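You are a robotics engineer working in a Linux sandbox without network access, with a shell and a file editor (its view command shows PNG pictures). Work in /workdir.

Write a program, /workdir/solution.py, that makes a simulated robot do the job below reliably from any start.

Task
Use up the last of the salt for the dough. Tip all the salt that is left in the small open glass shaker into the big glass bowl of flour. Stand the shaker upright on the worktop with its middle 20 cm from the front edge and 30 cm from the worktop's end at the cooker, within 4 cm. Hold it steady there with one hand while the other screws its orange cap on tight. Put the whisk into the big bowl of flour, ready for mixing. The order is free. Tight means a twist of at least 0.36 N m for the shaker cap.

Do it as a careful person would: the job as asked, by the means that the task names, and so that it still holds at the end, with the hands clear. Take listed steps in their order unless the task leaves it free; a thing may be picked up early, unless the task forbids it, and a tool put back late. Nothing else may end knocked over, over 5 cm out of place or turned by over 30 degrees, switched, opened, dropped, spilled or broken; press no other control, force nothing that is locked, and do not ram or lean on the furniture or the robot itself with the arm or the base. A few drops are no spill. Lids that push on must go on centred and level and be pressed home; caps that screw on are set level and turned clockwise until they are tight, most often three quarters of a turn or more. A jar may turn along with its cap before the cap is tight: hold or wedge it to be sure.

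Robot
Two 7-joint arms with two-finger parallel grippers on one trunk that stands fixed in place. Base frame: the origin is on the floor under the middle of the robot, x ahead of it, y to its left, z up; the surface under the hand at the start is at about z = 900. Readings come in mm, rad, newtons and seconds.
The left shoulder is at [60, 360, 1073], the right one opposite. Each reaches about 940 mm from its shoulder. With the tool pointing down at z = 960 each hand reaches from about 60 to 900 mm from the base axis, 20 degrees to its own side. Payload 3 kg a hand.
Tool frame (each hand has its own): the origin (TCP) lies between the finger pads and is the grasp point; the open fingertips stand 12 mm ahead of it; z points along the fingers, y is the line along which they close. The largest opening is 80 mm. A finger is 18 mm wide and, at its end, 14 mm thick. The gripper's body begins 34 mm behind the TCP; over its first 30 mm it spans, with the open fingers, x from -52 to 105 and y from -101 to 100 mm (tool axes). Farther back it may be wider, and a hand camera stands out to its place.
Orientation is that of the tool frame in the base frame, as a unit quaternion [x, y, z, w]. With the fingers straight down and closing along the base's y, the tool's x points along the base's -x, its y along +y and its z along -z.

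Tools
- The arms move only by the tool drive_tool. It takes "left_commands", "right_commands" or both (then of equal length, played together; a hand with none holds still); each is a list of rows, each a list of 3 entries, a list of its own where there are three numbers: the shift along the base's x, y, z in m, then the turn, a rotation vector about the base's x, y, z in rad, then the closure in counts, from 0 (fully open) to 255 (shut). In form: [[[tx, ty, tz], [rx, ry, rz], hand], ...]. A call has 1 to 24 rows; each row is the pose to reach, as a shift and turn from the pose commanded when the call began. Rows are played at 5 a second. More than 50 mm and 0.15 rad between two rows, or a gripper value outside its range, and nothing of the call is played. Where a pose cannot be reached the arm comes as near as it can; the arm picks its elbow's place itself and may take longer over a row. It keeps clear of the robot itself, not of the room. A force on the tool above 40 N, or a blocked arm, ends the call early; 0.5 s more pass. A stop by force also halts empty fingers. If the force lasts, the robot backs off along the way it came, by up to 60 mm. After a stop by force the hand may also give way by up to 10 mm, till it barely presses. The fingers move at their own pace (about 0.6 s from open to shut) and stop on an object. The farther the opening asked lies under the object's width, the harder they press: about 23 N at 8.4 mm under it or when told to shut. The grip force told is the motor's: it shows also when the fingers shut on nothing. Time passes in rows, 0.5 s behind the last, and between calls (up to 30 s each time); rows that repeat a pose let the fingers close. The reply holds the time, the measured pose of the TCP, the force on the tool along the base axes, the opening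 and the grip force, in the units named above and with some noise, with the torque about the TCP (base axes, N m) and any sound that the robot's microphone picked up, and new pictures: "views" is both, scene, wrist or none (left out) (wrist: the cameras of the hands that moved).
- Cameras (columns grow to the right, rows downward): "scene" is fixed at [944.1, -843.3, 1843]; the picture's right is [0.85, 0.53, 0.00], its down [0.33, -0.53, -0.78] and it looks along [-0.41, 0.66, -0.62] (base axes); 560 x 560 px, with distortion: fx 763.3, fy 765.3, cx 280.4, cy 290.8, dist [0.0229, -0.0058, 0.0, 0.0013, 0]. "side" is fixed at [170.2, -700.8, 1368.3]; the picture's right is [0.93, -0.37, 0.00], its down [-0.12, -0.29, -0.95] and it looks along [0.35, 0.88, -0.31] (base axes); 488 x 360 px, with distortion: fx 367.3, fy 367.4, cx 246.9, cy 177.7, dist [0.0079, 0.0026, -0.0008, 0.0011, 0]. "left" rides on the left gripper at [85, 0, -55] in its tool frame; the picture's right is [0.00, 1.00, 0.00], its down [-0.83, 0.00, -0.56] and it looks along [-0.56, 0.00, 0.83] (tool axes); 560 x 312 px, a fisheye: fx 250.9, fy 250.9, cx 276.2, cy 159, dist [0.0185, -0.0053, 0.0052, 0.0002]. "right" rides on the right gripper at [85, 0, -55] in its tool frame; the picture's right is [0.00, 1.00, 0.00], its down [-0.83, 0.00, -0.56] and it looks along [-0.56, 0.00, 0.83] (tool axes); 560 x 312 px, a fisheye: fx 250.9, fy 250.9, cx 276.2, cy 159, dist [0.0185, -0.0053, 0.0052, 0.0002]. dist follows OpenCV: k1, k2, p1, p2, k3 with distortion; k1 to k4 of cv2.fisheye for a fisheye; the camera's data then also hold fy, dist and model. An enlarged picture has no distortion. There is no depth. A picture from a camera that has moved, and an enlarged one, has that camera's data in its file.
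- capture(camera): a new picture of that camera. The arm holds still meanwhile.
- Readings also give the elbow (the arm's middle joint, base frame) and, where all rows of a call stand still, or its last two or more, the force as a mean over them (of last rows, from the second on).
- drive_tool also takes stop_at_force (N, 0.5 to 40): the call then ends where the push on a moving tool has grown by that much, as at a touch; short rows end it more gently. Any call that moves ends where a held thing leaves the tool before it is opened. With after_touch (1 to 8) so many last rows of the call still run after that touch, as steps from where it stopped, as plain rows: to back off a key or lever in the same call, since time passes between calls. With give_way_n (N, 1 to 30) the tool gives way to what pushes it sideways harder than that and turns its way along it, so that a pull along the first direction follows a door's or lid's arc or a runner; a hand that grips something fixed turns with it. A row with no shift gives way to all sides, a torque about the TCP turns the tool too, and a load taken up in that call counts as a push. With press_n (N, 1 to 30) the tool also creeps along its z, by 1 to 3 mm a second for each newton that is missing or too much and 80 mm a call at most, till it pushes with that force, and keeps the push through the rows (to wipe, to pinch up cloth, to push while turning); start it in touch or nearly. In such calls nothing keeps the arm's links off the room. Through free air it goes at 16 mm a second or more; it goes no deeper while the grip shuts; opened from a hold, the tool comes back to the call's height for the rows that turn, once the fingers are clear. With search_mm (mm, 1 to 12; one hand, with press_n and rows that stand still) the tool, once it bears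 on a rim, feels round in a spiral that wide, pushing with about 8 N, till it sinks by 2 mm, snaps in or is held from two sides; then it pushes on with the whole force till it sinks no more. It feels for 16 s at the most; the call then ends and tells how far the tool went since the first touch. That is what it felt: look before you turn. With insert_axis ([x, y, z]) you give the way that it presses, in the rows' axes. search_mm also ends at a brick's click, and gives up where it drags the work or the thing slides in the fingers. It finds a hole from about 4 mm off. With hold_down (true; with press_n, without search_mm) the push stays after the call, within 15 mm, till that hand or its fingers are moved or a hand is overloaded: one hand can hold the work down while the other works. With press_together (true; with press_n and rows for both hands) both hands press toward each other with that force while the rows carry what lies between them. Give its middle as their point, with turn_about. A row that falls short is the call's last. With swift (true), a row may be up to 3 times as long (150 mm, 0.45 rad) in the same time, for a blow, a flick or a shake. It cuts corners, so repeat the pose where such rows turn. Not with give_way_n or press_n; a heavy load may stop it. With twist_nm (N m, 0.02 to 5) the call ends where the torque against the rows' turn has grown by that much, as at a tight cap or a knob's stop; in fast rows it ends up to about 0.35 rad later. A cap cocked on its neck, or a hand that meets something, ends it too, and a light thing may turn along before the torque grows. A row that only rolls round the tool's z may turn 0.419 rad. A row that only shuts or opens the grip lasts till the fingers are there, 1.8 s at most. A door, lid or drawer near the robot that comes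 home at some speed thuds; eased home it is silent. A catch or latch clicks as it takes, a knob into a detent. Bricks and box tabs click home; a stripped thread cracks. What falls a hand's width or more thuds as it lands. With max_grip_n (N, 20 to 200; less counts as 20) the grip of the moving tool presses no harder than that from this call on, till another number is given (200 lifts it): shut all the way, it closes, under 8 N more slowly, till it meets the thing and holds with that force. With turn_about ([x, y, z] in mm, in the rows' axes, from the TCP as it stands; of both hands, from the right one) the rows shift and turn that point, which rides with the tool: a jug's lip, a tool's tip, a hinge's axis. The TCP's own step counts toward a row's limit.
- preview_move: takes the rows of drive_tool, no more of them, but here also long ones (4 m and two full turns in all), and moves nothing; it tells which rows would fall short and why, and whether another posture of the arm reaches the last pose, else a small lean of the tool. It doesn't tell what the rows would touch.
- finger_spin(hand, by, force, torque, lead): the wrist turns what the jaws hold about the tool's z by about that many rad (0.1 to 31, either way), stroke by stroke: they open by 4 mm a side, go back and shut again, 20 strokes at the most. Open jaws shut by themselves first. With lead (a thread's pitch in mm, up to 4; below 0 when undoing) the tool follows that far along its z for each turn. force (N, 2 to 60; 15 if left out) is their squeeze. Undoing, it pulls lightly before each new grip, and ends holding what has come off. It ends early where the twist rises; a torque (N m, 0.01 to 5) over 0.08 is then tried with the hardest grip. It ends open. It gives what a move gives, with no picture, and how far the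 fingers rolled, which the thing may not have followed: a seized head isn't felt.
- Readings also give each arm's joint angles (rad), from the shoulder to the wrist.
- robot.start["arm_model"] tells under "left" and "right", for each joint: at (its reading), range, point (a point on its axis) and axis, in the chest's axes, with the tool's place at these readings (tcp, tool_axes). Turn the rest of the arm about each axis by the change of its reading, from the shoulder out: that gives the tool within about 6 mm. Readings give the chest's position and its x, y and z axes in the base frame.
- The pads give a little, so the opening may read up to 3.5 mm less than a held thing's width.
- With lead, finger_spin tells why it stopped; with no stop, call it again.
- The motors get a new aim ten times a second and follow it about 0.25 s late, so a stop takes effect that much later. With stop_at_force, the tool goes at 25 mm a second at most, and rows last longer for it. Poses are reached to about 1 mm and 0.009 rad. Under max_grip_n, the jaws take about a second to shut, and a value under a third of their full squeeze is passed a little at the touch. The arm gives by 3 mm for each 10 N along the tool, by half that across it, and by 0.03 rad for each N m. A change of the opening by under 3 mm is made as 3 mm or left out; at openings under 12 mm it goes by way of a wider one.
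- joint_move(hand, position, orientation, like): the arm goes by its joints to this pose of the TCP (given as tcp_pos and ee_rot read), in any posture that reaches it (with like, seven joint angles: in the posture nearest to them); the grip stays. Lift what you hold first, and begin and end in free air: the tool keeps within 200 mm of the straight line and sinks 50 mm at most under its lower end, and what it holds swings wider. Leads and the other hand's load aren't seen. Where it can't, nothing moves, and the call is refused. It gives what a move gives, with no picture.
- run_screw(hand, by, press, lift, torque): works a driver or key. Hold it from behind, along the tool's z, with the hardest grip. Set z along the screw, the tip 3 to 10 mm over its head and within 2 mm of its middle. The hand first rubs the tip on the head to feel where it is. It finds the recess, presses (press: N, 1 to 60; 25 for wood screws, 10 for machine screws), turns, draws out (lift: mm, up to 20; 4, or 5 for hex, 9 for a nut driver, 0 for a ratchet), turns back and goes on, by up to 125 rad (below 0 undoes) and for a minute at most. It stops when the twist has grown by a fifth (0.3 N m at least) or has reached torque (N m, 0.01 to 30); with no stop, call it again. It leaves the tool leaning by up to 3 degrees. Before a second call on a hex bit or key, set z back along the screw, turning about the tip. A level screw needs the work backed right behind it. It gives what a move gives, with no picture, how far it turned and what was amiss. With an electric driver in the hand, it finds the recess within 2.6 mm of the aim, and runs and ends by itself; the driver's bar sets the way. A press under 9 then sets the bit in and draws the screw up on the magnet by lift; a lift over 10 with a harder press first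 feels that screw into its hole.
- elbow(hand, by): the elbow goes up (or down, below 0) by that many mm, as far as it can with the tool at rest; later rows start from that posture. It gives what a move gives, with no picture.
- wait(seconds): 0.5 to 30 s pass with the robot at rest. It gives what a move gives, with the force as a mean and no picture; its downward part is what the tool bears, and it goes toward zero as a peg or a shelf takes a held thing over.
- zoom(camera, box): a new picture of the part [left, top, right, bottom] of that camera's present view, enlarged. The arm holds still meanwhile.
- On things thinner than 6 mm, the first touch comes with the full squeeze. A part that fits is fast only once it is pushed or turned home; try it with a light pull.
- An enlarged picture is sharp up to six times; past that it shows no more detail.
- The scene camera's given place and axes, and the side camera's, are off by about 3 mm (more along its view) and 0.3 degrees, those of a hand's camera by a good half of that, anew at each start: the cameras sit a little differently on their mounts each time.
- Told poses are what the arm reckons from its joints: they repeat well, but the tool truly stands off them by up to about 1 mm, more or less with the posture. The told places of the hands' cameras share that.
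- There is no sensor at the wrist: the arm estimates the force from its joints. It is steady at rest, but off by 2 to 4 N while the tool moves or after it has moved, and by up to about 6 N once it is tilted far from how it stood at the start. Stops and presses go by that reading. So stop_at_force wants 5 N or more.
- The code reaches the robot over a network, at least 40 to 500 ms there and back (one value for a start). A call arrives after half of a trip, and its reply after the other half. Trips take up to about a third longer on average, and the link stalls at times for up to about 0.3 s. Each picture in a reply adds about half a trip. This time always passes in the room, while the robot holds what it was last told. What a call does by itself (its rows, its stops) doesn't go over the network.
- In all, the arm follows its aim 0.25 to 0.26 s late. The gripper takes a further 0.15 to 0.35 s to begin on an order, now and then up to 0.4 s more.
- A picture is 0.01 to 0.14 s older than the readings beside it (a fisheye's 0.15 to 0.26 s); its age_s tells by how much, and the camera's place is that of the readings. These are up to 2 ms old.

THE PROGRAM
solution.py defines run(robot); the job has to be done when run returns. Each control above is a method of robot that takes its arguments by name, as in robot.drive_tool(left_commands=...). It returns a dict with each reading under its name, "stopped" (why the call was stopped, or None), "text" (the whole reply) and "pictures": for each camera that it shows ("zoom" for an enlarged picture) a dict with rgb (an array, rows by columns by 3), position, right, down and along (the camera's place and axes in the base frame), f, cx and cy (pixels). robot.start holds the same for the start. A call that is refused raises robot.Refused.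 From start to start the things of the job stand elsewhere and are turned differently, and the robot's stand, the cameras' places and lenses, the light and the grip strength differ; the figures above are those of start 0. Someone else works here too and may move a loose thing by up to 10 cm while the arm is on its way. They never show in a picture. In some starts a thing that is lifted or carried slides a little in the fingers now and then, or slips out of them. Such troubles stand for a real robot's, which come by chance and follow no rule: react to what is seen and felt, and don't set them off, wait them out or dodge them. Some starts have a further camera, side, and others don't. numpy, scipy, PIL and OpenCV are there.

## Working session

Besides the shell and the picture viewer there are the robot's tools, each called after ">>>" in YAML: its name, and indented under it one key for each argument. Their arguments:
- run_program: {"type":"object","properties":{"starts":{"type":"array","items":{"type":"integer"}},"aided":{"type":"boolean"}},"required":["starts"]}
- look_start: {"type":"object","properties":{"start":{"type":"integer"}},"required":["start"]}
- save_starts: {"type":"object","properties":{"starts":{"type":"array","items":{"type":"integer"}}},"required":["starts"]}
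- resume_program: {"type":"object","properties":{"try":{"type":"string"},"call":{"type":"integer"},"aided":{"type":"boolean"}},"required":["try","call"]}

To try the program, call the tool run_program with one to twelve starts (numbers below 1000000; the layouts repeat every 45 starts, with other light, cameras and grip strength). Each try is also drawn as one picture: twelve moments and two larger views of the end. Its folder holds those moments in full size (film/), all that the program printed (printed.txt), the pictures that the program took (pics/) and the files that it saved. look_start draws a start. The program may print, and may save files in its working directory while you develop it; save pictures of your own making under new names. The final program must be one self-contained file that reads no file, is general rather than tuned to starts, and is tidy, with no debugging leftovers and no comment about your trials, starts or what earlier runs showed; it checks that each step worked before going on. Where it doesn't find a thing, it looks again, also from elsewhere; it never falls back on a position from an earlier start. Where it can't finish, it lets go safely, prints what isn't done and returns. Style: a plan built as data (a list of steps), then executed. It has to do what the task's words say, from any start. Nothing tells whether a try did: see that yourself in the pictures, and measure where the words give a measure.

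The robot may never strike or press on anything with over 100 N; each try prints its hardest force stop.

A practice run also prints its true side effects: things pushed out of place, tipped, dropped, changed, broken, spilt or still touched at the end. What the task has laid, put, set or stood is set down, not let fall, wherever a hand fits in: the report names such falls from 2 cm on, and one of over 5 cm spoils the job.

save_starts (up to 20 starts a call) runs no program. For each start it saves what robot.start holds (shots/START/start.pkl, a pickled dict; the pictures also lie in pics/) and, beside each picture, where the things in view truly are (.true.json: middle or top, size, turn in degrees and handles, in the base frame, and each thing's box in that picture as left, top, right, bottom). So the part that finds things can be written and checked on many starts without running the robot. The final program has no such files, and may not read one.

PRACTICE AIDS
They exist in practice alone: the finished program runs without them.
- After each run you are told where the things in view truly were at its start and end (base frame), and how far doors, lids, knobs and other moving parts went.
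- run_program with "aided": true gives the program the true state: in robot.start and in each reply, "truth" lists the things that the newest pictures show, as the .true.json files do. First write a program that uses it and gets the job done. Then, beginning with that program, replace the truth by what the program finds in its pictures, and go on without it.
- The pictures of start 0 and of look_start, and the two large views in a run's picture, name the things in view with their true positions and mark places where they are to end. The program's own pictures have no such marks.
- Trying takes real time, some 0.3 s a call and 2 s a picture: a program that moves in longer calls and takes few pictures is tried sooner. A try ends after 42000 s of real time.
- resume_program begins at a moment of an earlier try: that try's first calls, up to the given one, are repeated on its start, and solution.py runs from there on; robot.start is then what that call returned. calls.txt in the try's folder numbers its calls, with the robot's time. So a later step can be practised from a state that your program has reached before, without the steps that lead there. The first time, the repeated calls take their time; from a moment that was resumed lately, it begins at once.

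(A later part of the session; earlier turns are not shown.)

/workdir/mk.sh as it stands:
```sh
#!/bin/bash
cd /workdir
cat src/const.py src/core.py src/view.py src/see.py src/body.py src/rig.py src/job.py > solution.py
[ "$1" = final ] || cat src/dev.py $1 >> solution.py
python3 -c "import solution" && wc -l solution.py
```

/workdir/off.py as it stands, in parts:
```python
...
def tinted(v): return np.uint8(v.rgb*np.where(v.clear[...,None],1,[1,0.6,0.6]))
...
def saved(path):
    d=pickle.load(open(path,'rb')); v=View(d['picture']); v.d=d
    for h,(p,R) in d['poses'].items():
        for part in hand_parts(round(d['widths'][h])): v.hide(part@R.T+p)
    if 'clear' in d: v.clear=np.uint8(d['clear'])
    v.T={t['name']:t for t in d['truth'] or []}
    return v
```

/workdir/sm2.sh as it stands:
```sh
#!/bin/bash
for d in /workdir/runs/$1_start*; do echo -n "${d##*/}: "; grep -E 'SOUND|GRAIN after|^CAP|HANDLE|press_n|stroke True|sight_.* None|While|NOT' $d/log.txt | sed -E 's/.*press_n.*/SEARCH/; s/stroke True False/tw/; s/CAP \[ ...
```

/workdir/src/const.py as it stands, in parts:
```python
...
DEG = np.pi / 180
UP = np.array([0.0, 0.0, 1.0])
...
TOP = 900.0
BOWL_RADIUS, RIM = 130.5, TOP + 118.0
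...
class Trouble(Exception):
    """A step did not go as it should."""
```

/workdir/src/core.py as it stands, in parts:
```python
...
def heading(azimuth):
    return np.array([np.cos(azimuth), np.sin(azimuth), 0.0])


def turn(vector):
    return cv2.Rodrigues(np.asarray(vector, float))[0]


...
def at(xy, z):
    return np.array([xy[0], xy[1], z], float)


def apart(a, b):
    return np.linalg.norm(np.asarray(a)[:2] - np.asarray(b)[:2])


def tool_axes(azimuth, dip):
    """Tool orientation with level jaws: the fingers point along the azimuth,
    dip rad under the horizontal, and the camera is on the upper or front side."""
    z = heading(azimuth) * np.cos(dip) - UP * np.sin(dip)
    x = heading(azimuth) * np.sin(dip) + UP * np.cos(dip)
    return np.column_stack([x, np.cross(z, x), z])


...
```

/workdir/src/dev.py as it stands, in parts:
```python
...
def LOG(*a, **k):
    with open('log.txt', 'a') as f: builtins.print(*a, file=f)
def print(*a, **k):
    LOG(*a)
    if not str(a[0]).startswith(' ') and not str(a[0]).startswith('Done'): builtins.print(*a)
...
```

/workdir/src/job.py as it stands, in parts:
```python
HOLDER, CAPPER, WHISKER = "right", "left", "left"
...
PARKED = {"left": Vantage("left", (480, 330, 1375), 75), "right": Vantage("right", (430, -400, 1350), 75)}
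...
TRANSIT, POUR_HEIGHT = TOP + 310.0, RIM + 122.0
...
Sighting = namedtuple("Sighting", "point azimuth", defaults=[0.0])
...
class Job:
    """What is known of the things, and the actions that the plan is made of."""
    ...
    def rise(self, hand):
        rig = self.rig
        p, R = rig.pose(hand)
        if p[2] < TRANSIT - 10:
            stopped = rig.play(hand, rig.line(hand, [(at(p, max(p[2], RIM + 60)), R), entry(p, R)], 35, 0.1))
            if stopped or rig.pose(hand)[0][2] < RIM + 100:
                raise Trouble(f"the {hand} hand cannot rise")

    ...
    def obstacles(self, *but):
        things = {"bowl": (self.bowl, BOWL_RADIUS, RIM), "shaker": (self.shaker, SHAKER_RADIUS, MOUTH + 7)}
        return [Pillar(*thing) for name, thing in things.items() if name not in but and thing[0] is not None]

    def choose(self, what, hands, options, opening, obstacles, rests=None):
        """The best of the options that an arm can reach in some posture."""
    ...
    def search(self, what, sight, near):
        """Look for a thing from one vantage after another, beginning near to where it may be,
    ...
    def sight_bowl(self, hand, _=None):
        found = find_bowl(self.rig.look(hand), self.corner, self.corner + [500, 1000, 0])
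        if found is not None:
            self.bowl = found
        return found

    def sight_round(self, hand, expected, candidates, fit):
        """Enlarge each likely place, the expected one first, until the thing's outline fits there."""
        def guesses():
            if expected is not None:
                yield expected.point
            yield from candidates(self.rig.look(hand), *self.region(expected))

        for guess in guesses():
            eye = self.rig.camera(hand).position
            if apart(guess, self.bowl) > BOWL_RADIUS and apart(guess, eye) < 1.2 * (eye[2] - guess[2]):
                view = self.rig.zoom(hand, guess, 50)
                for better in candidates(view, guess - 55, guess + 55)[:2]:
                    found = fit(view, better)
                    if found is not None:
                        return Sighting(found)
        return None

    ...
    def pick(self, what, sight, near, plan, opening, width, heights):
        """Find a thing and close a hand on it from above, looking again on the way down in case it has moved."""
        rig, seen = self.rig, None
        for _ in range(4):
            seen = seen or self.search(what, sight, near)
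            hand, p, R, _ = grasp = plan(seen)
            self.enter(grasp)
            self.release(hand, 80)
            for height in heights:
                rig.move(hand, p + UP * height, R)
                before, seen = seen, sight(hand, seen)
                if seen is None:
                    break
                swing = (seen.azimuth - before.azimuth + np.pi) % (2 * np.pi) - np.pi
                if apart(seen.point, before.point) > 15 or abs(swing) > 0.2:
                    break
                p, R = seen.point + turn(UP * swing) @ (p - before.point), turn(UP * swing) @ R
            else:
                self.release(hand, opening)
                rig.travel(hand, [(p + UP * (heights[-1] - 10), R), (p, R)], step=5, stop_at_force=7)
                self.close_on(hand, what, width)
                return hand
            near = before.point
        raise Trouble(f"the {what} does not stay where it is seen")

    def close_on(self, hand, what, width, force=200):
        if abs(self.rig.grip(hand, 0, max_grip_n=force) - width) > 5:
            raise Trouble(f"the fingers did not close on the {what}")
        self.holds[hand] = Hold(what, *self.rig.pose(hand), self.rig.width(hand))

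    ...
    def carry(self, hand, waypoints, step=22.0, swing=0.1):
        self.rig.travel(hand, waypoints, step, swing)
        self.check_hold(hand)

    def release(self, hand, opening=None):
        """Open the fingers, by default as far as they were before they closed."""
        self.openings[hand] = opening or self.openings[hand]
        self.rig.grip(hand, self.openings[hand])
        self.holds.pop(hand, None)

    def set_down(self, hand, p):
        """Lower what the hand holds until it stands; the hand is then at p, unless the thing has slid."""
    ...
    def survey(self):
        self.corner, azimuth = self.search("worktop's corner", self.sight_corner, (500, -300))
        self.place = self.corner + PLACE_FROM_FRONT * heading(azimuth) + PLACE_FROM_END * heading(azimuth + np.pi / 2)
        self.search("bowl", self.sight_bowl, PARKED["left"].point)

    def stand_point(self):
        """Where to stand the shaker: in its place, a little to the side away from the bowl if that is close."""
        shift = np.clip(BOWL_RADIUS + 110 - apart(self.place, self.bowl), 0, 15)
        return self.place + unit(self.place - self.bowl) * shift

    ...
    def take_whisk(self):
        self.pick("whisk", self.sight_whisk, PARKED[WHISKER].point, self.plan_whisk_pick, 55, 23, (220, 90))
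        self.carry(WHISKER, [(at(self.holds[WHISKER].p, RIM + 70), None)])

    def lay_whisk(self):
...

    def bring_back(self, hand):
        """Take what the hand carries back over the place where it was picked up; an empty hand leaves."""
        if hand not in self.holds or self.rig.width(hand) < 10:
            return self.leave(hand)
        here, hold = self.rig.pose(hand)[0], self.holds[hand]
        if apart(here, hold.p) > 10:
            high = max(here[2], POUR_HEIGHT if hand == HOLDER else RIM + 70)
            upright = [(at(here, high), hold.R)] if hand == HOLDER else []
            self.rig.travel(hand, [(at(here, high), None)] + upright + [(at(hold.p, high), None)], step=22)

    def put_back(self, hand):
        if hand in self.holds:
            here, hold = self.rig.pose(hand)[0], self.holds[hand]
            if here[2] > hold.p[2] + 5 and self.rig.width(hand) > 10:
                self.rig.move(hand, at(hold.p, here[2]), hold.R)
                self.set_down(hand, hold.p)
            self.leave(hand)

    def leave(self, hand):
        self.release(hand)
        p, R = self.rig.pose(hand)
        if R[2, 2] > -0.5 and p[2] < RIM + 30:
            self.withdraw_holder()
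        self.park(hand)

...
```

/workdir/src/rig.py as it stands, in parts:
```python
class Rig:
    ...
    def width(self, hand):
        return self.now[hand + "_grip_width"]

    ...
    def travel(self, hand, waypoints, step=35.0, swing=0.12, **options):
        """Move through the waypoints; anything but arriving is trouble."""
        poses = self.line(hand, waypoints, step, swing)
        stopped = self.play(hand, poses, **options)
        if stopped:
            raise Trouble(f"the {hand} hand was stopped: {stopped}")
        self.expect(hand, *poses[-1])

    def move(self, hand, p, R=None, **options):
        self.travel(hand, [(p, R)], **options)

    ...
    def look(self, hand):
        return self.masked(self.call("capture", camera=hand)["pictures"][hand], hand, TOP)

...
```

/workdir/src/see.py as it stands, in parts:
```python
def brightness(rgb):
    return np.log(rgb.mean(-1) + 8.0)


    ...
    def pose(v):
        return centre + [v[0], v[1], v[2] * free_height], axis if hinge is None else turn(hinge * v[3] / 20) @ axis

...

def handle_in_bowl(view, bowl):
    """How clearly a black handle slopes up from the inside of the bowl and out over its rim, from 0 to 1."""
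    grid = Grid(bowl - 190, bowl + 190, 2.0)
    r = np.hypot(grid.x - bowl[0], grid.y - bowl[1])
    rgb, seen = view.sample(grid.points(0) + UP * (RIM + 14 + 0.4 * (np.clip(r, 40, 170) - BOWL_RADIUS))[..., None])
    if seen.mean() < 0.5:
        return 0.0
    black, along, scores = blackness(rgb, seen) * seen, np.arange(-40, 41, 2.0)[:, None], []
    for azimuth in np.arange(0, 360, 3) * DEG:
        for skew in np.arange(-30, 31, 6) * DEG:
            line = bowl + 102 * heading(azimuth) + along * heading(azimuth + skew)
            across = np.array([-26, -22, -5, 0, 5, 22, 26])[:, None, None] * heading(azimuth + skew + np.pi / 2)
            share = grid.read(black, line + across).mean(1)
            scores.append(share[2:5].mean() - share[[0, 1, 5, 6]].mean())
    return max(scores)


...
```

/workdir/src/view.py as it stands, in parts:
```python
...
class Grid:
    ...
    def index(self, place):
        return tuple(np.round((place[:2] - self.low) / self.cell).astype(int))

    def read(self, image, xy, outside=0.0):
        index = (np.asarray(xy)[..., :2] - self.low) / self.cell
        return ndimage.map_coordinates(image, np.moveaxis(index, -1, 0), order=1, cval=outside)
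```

View /workdir/runs/023_start29/film.png

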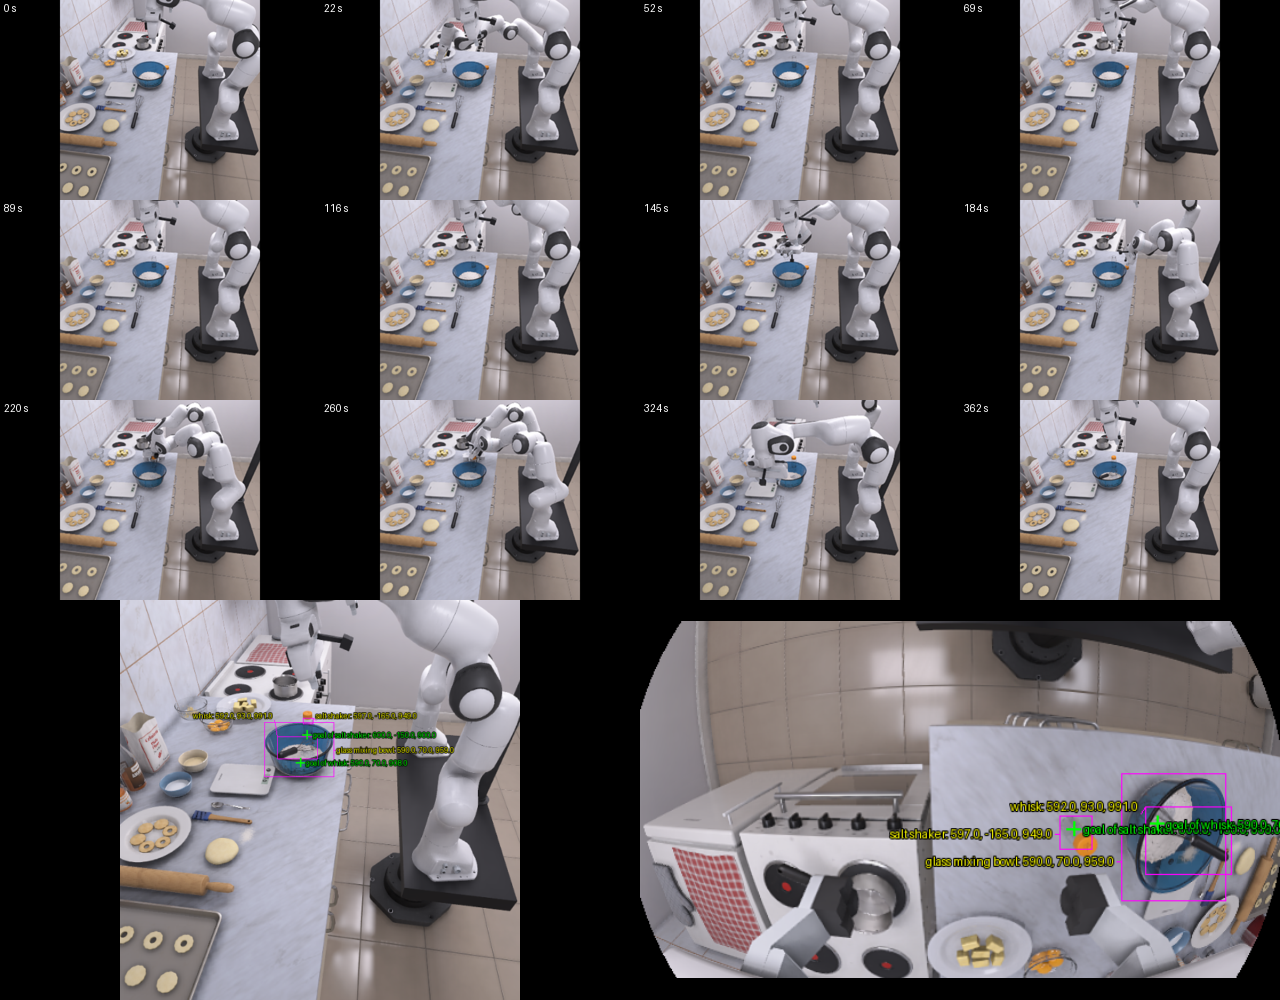

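```bash
cd /workdir && cat > src/e20.py <<'E'


def run(robot):
    job = Job(robot); rig = job.rig
    job.survey()
    for flip in (np.pi, 0):
        def plan(seen):
            return job.choose("whisk", ["left"], [(0, at(seen.point, TOP + 15), tool_axes(seen.azimuth + flip, 90 * DEG))], 55, job.obstacles())
        job.pick("whisk", job.sight_whisk, PARKED["left"].point, plan, 55, 23, (220, 90))
        p, R = rig.pose("left"); LOG('closed', flip); rig.look("left")
        job.carry("left", [(at(p, RIM + 70), None)]); LOG('lifted'); rig.look("left")
        job.carry("left", [(p + UP * 20, None)]); job.set_down("left", p)
        for a in (12, 25):
            job.release("left")
            rig.move("left", p, turn(-np.cross(UP, heading(job.whisk.azimuth)) * a * DEG) @ R)
            job.close_on("left", "whisk", 23); LOG('pivot', a); rig.look("left")
        job.release("left"); rig.move("left", p + UP * 100, R)
E
./mk.sh src/e20.py
```

```text
1404 solution.py
```

>>> run_program:
  starts: [29]
  aided: true

```text
start 29: the program ran to its end; ended at 93 s after 61 calls; force stops 0; side effects: none; picture: runs/024_start29/film.png
truly, at the start (base frame, mm): salt shaker middle [841.0, -53.0, 949.0], turned -55.0 degrees; glass mixing bowl middle [590.0, 70.0, 959.0], turned -90.0 degrees; worktop front top [525.0, 300.0, 900.0], turned -90.0 degrees; whisk middle [615.0, 415.0, 922.0], turned -89.0 degrees
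truly, at the end (base frame, mm): salt shaker middle [841.0, -53.0, 949.0], turned -55.0 degrees; glass mixing bowl middle [590.0, 70.0, 959.0], turned -90.0 degrees; worktop front top [525.0, 300.0, 900.0], turned -90.0 degrees; whisk middle [615.0, 415.0, 922.0], turned -89.0 degrees; biscuit dough middle [750.0, 550.0, 912.0]; pastry brush middle [800.0, 410.0, 906.0], turned -2.0 degrees; teaspoon middle [790.0, 350.0, 907.0], turned 2.0 degrees; rolling pin middle [875.0, 685.0, 928.0], turned 0.0 degrees; kitchen scale middle [785.0, 205.0, 909.0], turned -87.0 degrees; ring biscuit middle [948.0, 490.0, 909.0], turned -5.0 degrees; ring biscuit middle [948.0, 540.0, 909.0], turned -22.0 degrees; kitchen scale tare button middle [702.0, 146.0, 919.0], slid to -0.0 (shut 0.0, open 2.0); round biscuit middle [990.0, 466.0, 909.0], turned -90.0 degrees; biscuit plate middle [990.0, 515.0, 912.0], turned -90.0 degrees; unbaked ring biscuit middle [745.0, 840.0, 906.0], turned -67.0 degrees; ring biscuit middle [990.0, 563.0, 909.0], turned -39.0 degrees
truly, parts that move: kitchen scale tare button slides from 0 (shut) to 2 (open) mm: -0 at the start, -0 to -0 on the way, -0 at the end
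```

```bash
cd /workdir && grep -A1 -E '^(closed|lifted|pivot)' runs/024_start29/log.txt | grep -v '^--' | cut -c1-80; cat > /tmp/a.py <<'E'
exec(open('/workdir/off.py').read())
L=open('/workdir/runs/024_start29/log.txt').read().split('\n'); ims=[]
for a,b in zip(L,L[1:]):
    if re.match('closed|lifted|pivot',a):
        n=int(re.search(r'\[(\d+)\]',b).group(1)); v=saved(f'/workdir/runs/024_start29/v{n:03d}.pkl')
        im=tinted(v)[:,130:430]; ims.append(cv2.resize(im,None,fx=1.25,fy=1.25))
Image.fromarray(np.vstack([np.hstack(ims[:4]),np.hstack(ims[4:])])).save('/tmp/m.png')
E
python3 /tmp/a.py
```

```text
closed 3.141592653589793
  [18] tNone capture left
lifted
  [20] tNone capture left
pivot 12
  [27] tNone capture left
pivot 25
  [31] tNone capture left
closed 0
  [46] tNone capture left
lifted
  [48] tNone capture left
pivot 12
  [55] tNone capture left
pivot 25
  [59] tNone capture left
```

View /tmp/m.png

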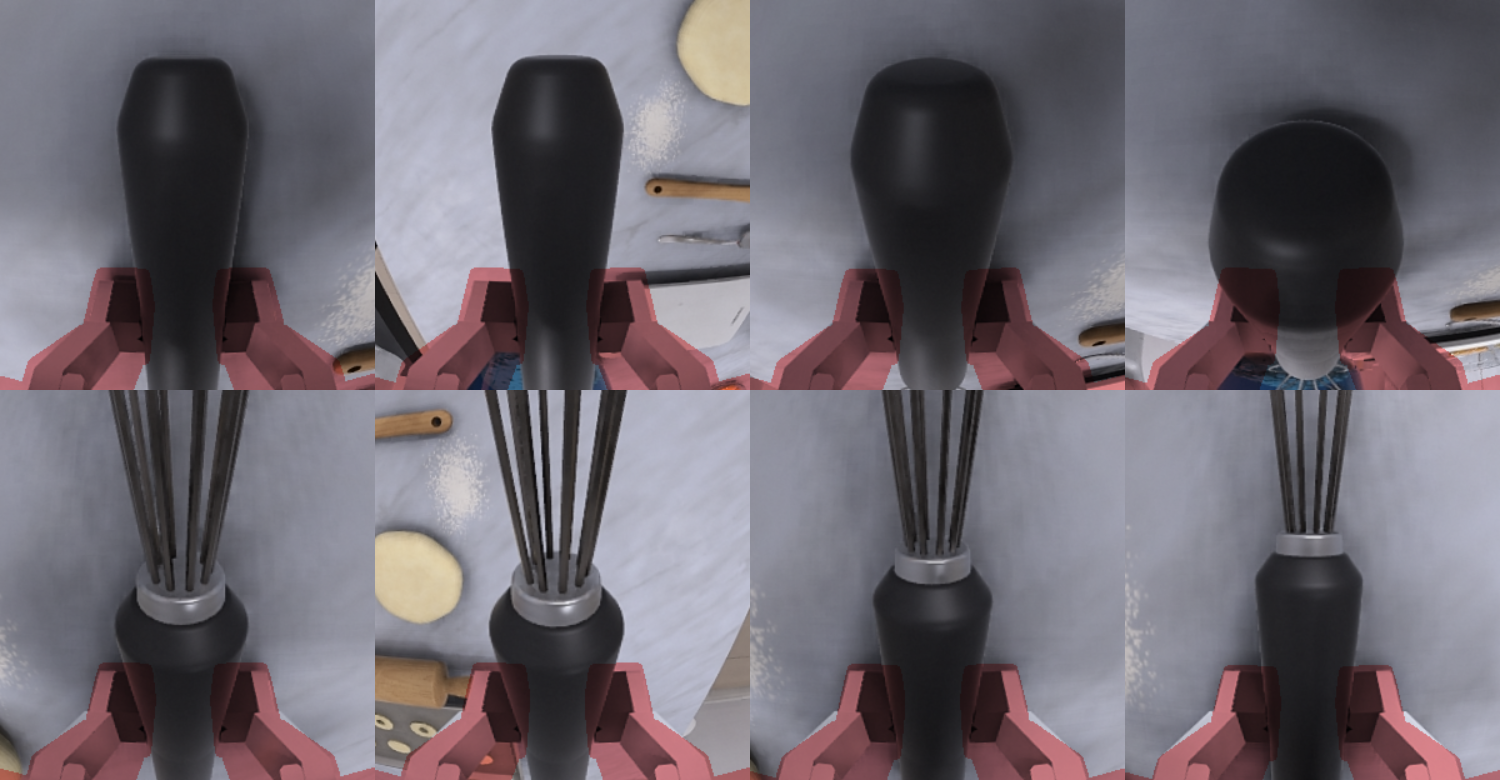

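```bash
cd /workdir && python3 - <<'E'
s=open('src/see.py').read()
s=s.replace('''def handle_in_bowl(''','''def kept_outline(before, after):
    """The share of the outline of a dark thing between the fingers that is still where it was in the picture."""
    old, new = (np.stack([ndimage.gaussian_filter(brightness(view.rgb), 6, order=order) for order in ((0, 1), (1, 0))])
                for view in (before, after))
    strength = (old ** 2).sum(0)
    zone = ndimage.binary_erosion(before.clear, iterations=10) & (np.abs(np.arange(before.size[0]) - before.centre[0]) < 70)
    outline = zone & (strength > np.percentile(strength[zone], 92))
    return np.mean((old * new).sum(0)[outline] > 0.3 * strength[outline])


def handle_in_bowl(''')
open('src/see.py','w').write(s)
E
cat > /tmp/a.py <<'E'
exec(open('/workdir/off.py').read())
V=lambda n: saved(f'/workdir/runs/024_start29/v{n:03d}.pkl')
for a,bs in ((18,(20,27,31)),(46,(48,55,59))): print([round(kept_outline(V(a),V(b)),2) for b in bs])
E
python3 /tmp/a.py
```

```text
[np.float64(1.0), np.float64(0.81), np.float64(0.09)]
[np.float64(0.97), np.float64(0.65), np.float64(0.27)]
```

```bash
cd /workdir && python3 - <<'E'
s=open('src/job.py').read()
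s=s.replace("""        self.carry(WHISKER, [(at(self.holds[WHISKER].p, RIM + 70), None)])
""","""        gripped = self.rig.look(WHISKER)
        self.carry(WHISKER, [(at(self.holds[WHISKER].p, RIM + 70), None)])
        kept = kept_outline(gripped, self.rig.look(WHISKER)); LOG('KEPT', kept)
        if kept < 0.5:
            raise Trouble("the whisk has turned in the fingers")
""")
s=s.replace('''    def sight_round(self''','''    def watch_bowl(self):
        """Look at the bowl again with a hand that is high up, in case someone has moved it."""
        for hand in PARKED:
            if self.rig.pose(hand)[0][2] > TRANSIT + 50 and self.sight_bowl(hand) is not None:
                return

    def sight_round(self''')
s=s.replace("""            seen = seen or self.search(what, sight, near)
            hand, p, R, _ = grasp = plan(seen)
""","""            seen = seen or self.search(what, sight, near)
            self.watch_bowl()
            hand, p, R, _ = grasp = plan(seen)
""")
s=s.replace("""        p, R = rig.pose(hand)
        target = at(self.stand_point(), p[2])
""","""        self.watch_bowl()
        p, R = rig.pose(hand)
        target = at(self.stand_point(), p[2])
""")
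open('src/job.py','w').write(s)
E
cat > src/e21.py <<'E'


# fault injection: the first sighting of each thing is wrong, as if it had been moved since; screwing is interrupted once
_once = set()
def _first(name):
    if name in _once: return False
    _once.add(name); return True
_search = Job.search
def _stale(self, what, sight, near):
    r = _search(self, what, sight, near)
    if what in ('shaker', 'cap', 'whisk') and _first(what):
        d = {'shaker': [-40, -70, 0], 'cap': [-30, -80, 0], 'whisk': [30, 80, 0]}[what]
        r = Sighting(r.point + d, r.azimuth); LOG('STALE', what, r)
        if what == 'shaker': self.shaker = r.point
    return r
Job.search = _stale
_co = Job.close_on; _n = [0]
def _close(self, hand, what, width, force=200):
    _co(self, hand, what, width, force)
    if force == 25:
        _n[0] += 1
        if _n[0] == 3: raise Trouble('injected')
Job.close_on = _close
_ko = kept_outline
def kept_outline(a, b):
    r = _ko(a, b); LOG('kept really', r)
    return 0 if _first('kept') else r
E
./mk.sh src/e21.py
```

```text
1436 solution.py
```

>>> run_program:
  starts: [47,55]
  aided: true

```text
start 47: the program ran to its end; ended at 586 s after 285 calls; force stops 1, the hardest at 42 N; side effects: none; picture: runs/025_start47/film.png
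truly, at the start (base frame, mm): salt shaker middle [703.0, 35.0, 949.0], turned -103.0 degrees; glass mixing bowl middle [494.0, 160.0, 959.0], turned 178.0 degrees; worktop front top [525.0, 350.0, 900.0], turned -90.0 degrees; whisk middle [491.0, 435.0, 922.0], turned 35.0 degrees; shaker cap middle [480.0, -100.0, 911.0], turned -90.0 degrees
truly, at the end (base frame, mm): salt shaker middle [602.0, -101.0, 949.0], turned -126.0 degrees; glass mixing bowl middle [494.0, 160.0, 959.0], turned 178.0 degrees; worktop front top [525.0, 350.0, 900.0], turned -90.0 degrees; whisk middle [497.0, 183.0, 993.0], turned -110.0 degrees
truly, parts that move: kitchen scale tare button slides from 0 (shut) to 2 (open) mm: -0 at the start, -0 to -0 on the way, -0 at the end; top baking unit drawer slides from 0 (shut) to 475 (open) mm: 0 at the start, 0 to 0 on the way, 0 at the end; second baking unit drawer slides from 0 (shut) to 475 (open) mm: 0 at the start, 0 to 0 on the way, 0 at the end; cooker front left knob turns from 180 (shut) to 0 (open) degrees: 180 at the start, 180 to 180 on the way, 180 at the end; right baking cupboard door turns from 0 (shut) to 108 (open) degrees: 0 at the start, 0 to 0 on the way, 0 at the end
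While trying to tip the salt into the bowl: the shaker has slipped in the fingers.
While trying to stand the shaker in its place and screw its cap on: injected.
While letting go: the right hand did not reach its pose.
While trying to put the whisk into the bowl: the whisk has turned in the fingers.

start 55: the program ran to its end; ended at 450 s after 227 calls; force stops 1, the hardest at 40 N; side effects: none; picture: runs/025_start55/film.png
truly, at the start (base frame, mm): salt shaker middle [746.0, -226.0, 949.0], turned 32.0 degrees; glass mixing bowl middle [590.0, 20.0, 959.0], turned -90.0 degrees; worktop front top [525.0, 250.0, 900.0], turned -90.0 degrees; whisk middle [575.0, 321.0, 922.0], turned 83.0 degrees; shaker cap middle [480.0, -200.0, 911.0], turned -90.0 degrees
truly, at the end (base frame, mm): salt shaker middle [600.0, -223.0, 949.0], turned 24.0 degrees; glass mixing bowl middle [590.0, 20.0, 959.0], turned -90.0 degrees; worktop front top [525.0, 250.0, 900.0], turned -90.0 degrees; whisk middle [597.0, 41.0, 989.0], turned -110.0 degrees; shaker cap middle [600.0, -223.0, 991.0], turned -171.0 degrees
truly, parts that move: top baking unit drawer slides from 0 (shut) to 475 (open) mm: 0 at the start, 0 to 0 on the way, 0 at the end; kitchen scale tare button slides from 0 (shut) to 2 (open) mm: -0 at the start, -0 to -0 on the way, -0 at the end; second baking unit drawer slides from 0 (shut) to 475 (open) mm: 0 at the start, 0 to 0 on the way, 0 at the end; cooker front left knob turns from 180 (shut) to 0 (open) degrees: 180 at the start, 180 to 180 on the way, 180 at the end; cooker back left knob turns from 180 (shut) to 0 (open) degrees: 180 at the start, 180 to 180 on the way, 180 at the end; right baking cupboard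 door turns from 0 (shut) to 108 (open) degrees: 0 at the start, 0 to 0 on the way, 0 at the end
While trying to stand the shaker in its place and screw its cap on: injected.
While letting go: the right hand did not reach its pose.
While trying to put the whisk into the bowl: the whisk has turned in the fingers.
```

```bash
cd /workdir; ./sm2.sh 025; for s in 47 55; do echo "#### $s"; grep -n -B3 -A3 'passed its limit' runs/025_start$s/log.txt | cut -c1-230; done; echo; grep -n -A42 'injected' runs/025_start55/log.txt | cut -c1-200; grep -hE 'KEPT|kept' runs/025*/log.txt
```

```text
025_start47: !! the shaker has slipped in the fingers.;bowl None;gr 1.06;cap None;cap None;dz 6.2 tilt -0.0;dz -0.2 tilt 1.2;!! injected.;While letting go: the right hand did not reach its pose.;tw 0.32;tw 0.71;whisk None;!! the whisk has turned in the fingers.;bowl None;HANDLE 0.87;
025_start55: gr 0.83;dz -1.8 tilt 0.0;dz 0.0 tilt 1.4;!! injected.;While letting go: the right hand did not reach its pose.;tw 0.66;whisk None;!! the whisk has turned in the fingers.;HANDLE 0.91;
#### 47
223-  [144] t276.6 drive_tool right n10 [612.9, -172.0, 1050.7] F[3.4, 1.5, -31.7] w79.6 
224-While letting go: the right hand did not reach its pose.
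225-  [145] t277.9 drive_tool left n2 [597.6, -96.7, 1025.0] F[0.5, 1.2, 33.9] w41.9 
226:  [146] t279.2 drive_tool left n6 [598.0, -99.3, 1023.6] F[4.8, -0.2, 1.1] w41.9 stop_at_force=5 STOP stopped in row 3 (right hand): the force on the tool passed its limit at 42 N (the readings are from after the stop) (hand o
227-  [147] t281.1 drive_tool left n3 [597.7, -97.7, 1023.7] F[2.4, 1.2, -1.5] w53.9 
228-  [148] t283.6 drive_tool left n8 [514.2, -77.2, 1209.8] F[3.1, 1.8, 0.0] w53.9 
229-  [149] t287.9 joint_move left n0 [479.3, 330.0, 1375.1] F[1.2, -0.8, -1.1] w53.9 
#### 55
181-  [114] t210.0 drive_tool right n10 [615.8, -288.6, 1049.4] F[4.2, -5.2, -34.3] w79.6 
182-While letting go: the right hand did not reach its pose.
183-  [115] t211.1 drive_tool left n2 [601.6, -214.1, 1025.5] F[-5.9, -0.4, 32.7] w41.4 
184:  [116] t212.5 drive_tool left n6 [602.1, -213.8, 1022.9] F[-1.3, 0.9, 0.4] w41.4 stop_at_force=5 STOP stopped in row 3 (left hand): the force on the tool passed its limit at 40 N (the readings are from after the stop) (hand o
185-  [117] t213.8 drive_tool left n5 [601.3, -214.4, 1019.7] F[-0.4, -0.2, -1.1] w41.4 stop_at_force=5 STOP stopped in row 3 (left hand): the force on the tool changed by as much as was asked (hand on the other arm); the commande
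186-  [118] t215.2 drive_tool left n5 [601.9, -214.0, 1018.3] F[0.3, -1.1, -0.6] w41.4 stop_at_force=5 STOP stopped in row 3 (left hand): the force on the tool changed by as much as was asked (hand on the other arm); the commanded
187-  [119] t216.9 drive_tool left n3 [601.9, -214.0, 1018.7] F[0.0, -0.9, 0.0] w54.3 

179:While trying to stand the shaker in its place and screw its cap on: injected.
180-  [113] t207.2 drive_tool right n3 [602.6, -214.4, 957.8] F[3.2, -3.1, -3.0] w79.9 
181-  [114] t210.0 drive_tool right n10 [615.8, -288.6, 1049.4] F[4.2, -5.2, -34.3] w79.6 
182-While letting go: the right hand did not reach its pose.
183-  [115] t211.1 drive_tool left n2 [601.6, -214.1, 1025.5] F[-5.9, -0.4, 32.7] w41.4 
184-  [116] t212.5 drive_tool left n6 [602.1, -213.8, 1022.9] F[-1.3, 0.9, 0.4] w41.4 stop_at_force=5 STOP stopped in row 3 (left hand): the force on the tool passed its limit at 40 N (the readings ar
185-  [117] t213.8 drive_tool left n5 [601.3, -214.4, 1019.7] F[-0.4, -0.2, -1.1] w41.4 stop_at_force=5 STOP stopped in row 3 (left hand): the force on the tool changed by as much as was asked (hand o
186-  [118] t215.2 drive_tool left n5 [601.9, -214.0, 1018.3] F[0.3, -1.1, -0.6] w41.4 stop_at_force=5 STOP stopped in row 3 (left hand): the force on the tool changed by as much as was asked (hand on
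187-  [119] t216.9 drive_tool left n3 [601.9, -214.0, 1018.7] F[0.0, -0.9, 0.0] w54.3 
188-  [120] t219.3 drive_tool left n8 [519.8, -191.7, 1209.4] F[-1.0, -0.9, -2.7] w54.3 
189-  [121] t223.4 joint_move left n0 [479.6, 329.8, 1375.6] F[-2.6, 0.2, -0.7] w54.3 
190-== bring_shaker
191-== take_cap
192-== hold_shaker
193-    -> choose shaker right [ 602.  -211.6  957. ] [100.   4.] [-0.3  0.4 -0.2  1.5  1.3  2.2  1.1] room 81
194-  [122] t226.0 drive_tool right n9 [649.2, -484.9, 1210.2] F[1.8, -4.8, -4.1] w79.9 
195-  [123] t227.4 joint_move right n0 [636.9, -408.7, 1210.0] F[1.8, -3.8, -3.9] w79.9 
196-  [124] t228.8 drive_tool right n3 [636.8, -408.6, 1209.8] F[2.2, -3.7, -3.5] w79.9 
197-  [125] t230.9 drive_tool right n7 [614.5, -284.7, 1057.5] F[1.8, -4.4, -2.9] w79.9 
198-  [126] tNone zoom right
199-        TRUE salt shaker ([598.0, -222.0, 949.0], 0, 25.0)
200-        TRUE shaker cap ([598.0, -222.0, 993.0], 0, 94.0)
201-    -> sight_cap Sighting(point=array([ 600.6, -223.1, 1002. ]), azimuth=0.0)
202-  [127] t232.9 drive_tool right n4 [613.6, -297.4, 981.2] F[2.4, -3.3, -2.6] w79.9 
203-  [128] t237.9 drive_tool right n21 [601.2, -222.7, 957.5] F[0.6, -4.4, -4.0] w79.9 stop_at_force=9
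204-  [129] t239.9 drive_tool right n3 [601.2, -222.8, 957.4] F[0.6, -4.4, -3.8] w41.8 
205-== set_cap
206-    -> choose cap left [ 601.2 -222.8 1000. ] [-60.  65.] [ 0.7  0.2  0.   1.5  0.1  0.9 -3.5] room 13
207-  [130] t245.7 joint_move left n0 [558.8, -149.3, 1210.0] F[0.5, 0.1, -0.8] w54.3 
208-  [131] t247.0 drive_tool left n3 [558.8, -149.2, 1210.3] F[0.5, 0.1, -0.9] w54.3 
209-  [132] t249.4 drive_tool left n8 [601.7, -223.4, 1030.1] F[-0.6, 0.1, -0.9] w54.3 
210-  [133] t251.7 drive_tool left n8 [600.6, -223.2, 999.5] F[-0.8, -0.9, 1.1] w54.3 stop_at_force=7
211-== screw_cap
212-    -> stroke_range (np.float64(-0.22689280275926285), np.float64(-1.0646508437165412))
213-  [134] t254.1 drive_tool left n7 [601.7, -222.7, 999.7] F[-0.3, -0.3, -1.3] w54.3 
214-  [135] t256.2 drive_tool left n3 [601.6, -221.9, 1000.0] F[0.8, 2.4, -0.9] w41.6 
215-  [136] t259.4 drive_tool left n12 [601.3, -222.3, 999.7] F[0.3, 3.4, -1.6] w41.6 twist_nm=0.55
216-  [137] t262.0 drive_tool left n3 [601.1, -221.7, 999.6] F[-0.5, -0.8, -1.0] w54.6 
217-stroke False False -0.04
218-  [138] t264.2 drive_tool left n7 [601.0, -224.1, 1000.7] F[-0.6, -0.6, -2.0] w54.6 
219-  [139] t266.1 drive_tool left n3 [602.0, -222.6, 1000.7] F[0.7, 2.0, -2.2] w41.8 
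220-  [140] t269.2 drive_tool left n12 [601.0, -223.4, 1000.0] F[2.4, 2.9, -2.4] w41.8 twist_nm=0.55
221-  [141] t271.4 drive_tool left n3 [601.0, -223.2, 1000.1] F[-0.3, 0.0, -1.9] w53.7 
kept really 1.0
KEPT 0
kept really 1.0
KEPT 1.0
kept really 0.9942787086228034
KEPT 0
kept really 0.9938825448613376
KEPT 0.9938825448613376
```

```bash
cd /workdir && python3 - <<'E'
s=open('src/job.py').read()
a=s.index('    def bring_back'); b=s.index('    def leave(self')
s=s[:a]+'''    def bring_back(self, hand):
        """Take what the hand carries back over the place where it was picked up; with nothing lifted, it leaves."""
        here, hold = self.rig.pose(hand)[0], self.holds.get(hand)
        if hold is None or self.rig.width(hand) < 10 or np.linalg.norm(here - hold.p) < 5:
            self.leave(hand)
        elif apart(here, hold.p) > 10:
            high = max(here[2], RIM + 150)
            upright = [(at(here, high), hold.R)] if hold.what == "shaker" else []
            self.rig.travel(hand, [(at(here, high), None)] + upright + [(at(hold.p, high), None)], step=22)

    def put_back(self, hand):
        if hand in self.holds:
            here, hold = self.rig.pose(hand)[0], self.holds[hand]
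            if self.rig.width(hand) > 10:
                self.rig.move(hand, at(hold.p, here[2]), hold.R)
                self.set_down(hand, hold.p)
            self.leave(hand)

'''+s[b:]
open('src/job.py','w').write(s)
E
for f in 022_start20 022_start22 025_start47; do echo "### $f"; grep -B5 -A3 -E 'sight_(cap|bowl) None' runs/$f/log.txt | cut -c1-150; done
```

```text
### 022_start20
RING 0 [-0.  0. -0.] -0.1
== pour
  [39] t70.1 drive_tool right n12 [620.8, 112.7, 1139.5] F[0.5, 2.5, -1.8] w42.9 
  [40] tNone capture left
        TRUE salt shaker ([623.0, 116.0, 1125.0], 4, 82.0)
    -> sight_bowl None
  [41] t71.3 drive_tool right n2 [621.5, 111.5, 1140.2] F[0.6, 2.6, -1.4] w42.9 
  [42] tNone capture left
        TRUE salt shaker ([623.0, 115.0, 1126.0], 4, 81.0)
--
== take_cap
  [55] t103.0 drive_tool right n9 [643.1, -386.5, 1209.8] F[1.0, 3.5, -0.1] w79.9 
  [56] t105.5 joint_move right n0 [580.3, -109.6, 1319.9] F[-0.7, -0.4, 0.4] w79.9 
  [57] tNone capture right
  [58] tNone zoom right
    -> sight_cap None
  [59] t107.5 drive_tool right n4 [479.0, -20.3, 1290.2] F[0.3, -0.6, 0.4] w79.9 
  [60] tNone capture right
  [61] tNone zoom right
### 022_start22
== take_cap
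  [51] t90.3 drive_tool right n9 [651.0, -386.5, 1209.7] F[-0.2, 2.4, 3.9] w80.0 
  [52] t92.8 joint_move right n0 [580.0, -109.6, 1320.2] F[-2.4, -0.5, -1.0] w80.0 
  [53] tNone capture right
  [54] tNone zoom right
    -> sight_cap None
  [55] t94.7 drive_tool right n4 [479.4, -20.2, 1289.9] F[-1.7, -0.8, -0.5] w80.0 
  [56] tNone capture right
  [57] tNone zoom right
### 025_start47
  [49] t80.2 drive_tool left n3 [700.4, 37.3, 1025.0] F[1.9, 0.3, -1.0] w70.0 
  [50] t83.7 drive_tool left n13 [697.2, 37.6, 969.1] F[0.7, -0.4, -1.6] w70.0 stop_at_force=7
  [51] t85.7 drive_tool left n3 [697.3, 37.6, 969.3] F[0.7, -0.7, -1.6] w42.0 
  [52] tNone capture right
        TRUE salt shaker ([703.0, 35.0, 949.0], 0, -105.0)
    -> sight_bowl None
    -> carry [598.  -99.  969.3] [-30.   89.7] room 79
  [53] t88.1 drive_tool left n4 [697.1, 37.2, 1009.4] F[2.8, 0.5, -2.2] w42.0 
  [54] t91.7 drive_tool left n13 [597.9, -98.4, 1009.3] F[2.7, 0.0, -1.6] w42.0 
--
== take_cap
  [87] t171.2 drive_tool right n9 [643.9, -369.1, 1210.1] F[2.8, 1.4, 1.0] w79.8 
  [88] t173.8 joint_move right n0 [480.1, -19.9, 1289.8] F[-0.8, -0.1, -0.4] w79.8 
  [89] tNone capture right
  [90] tNone zoom right
    -> sight_cap None
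  [91] t176.7 drive_tool right n4 [580.1, -110.5, 1320.1] F[-2.0, 1.6, -0.5] w79.8 
  [92] tNone capture right
  [93] tNone zoom right
    -> sight_cap None
  [94] t179.6 drive_tool right n4 [497.5, -200.3, 1375.3] F[-0.9, 1.0, -0.1] w79.8 
  [95] tNone capture right
  [96] tNone zoom right
--
  [272] t560.9 drive_tool left n24 [539.5, 311.9, 1115.9] F[2.1, -0.2, -3.5] w23.8 
  [273] t562.4 drive_tool left n3 [546.9, 304.0, 1118.0] F[0.9, 0.8, -2.3] w23.8 
  [274] t564.6 drive_tool right n6 [599.6, -289.2, 1290.5] F[0.2, 1.2, -0.9] w80.0 
  [275] tNone capture right
        TRUE whisk ([527.0, 251.0, 1127.0], 9, -110.0)
    -> sight_bowl None
  [276] t567.1 drive_tool right n5 [497.9, -200.0, 1374.7] F[0.3, -0.7, -0.3] w80.0 
  [277] tNone capture right
    -> sight_bowl [490.6 155.5 900. ]
```

```bash
cd /workdir && cat > /tmp/a.py <<'E'
exec(open('/workdir/off.py').read())
ims=[]
for f in ('022_start20/v040','022_start20/v057','022_start20/v058','022_start22/v053','022_start22/v054','025_start47/v089','025_start47/v090','025_start47/v092','025_start47/v093'):
    v=saved(f'/workdir/runs/{f}.pkl'); im=tinted(v); s=min(480/im.shape[1],320/im.shape[0]); im=cv2.resize(im,None,fx=s,fy=s,interpolation=cv2.INTER_AREA)
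    c=np.zeros((320,480,3),np.uint8); c[:im.shape[0],:im.shape[1]]=im; cv2.putText(c,f,(2,312),0,.5,(0,255,0)); ims.append(c)
Image.fromarray(np.vstack([np.hstack(ims[i:i+3]) for i in (0,3,6)])).save('/tmp/m.png')
E
python3 /tmp/a.py
```

```text
(no output)
```

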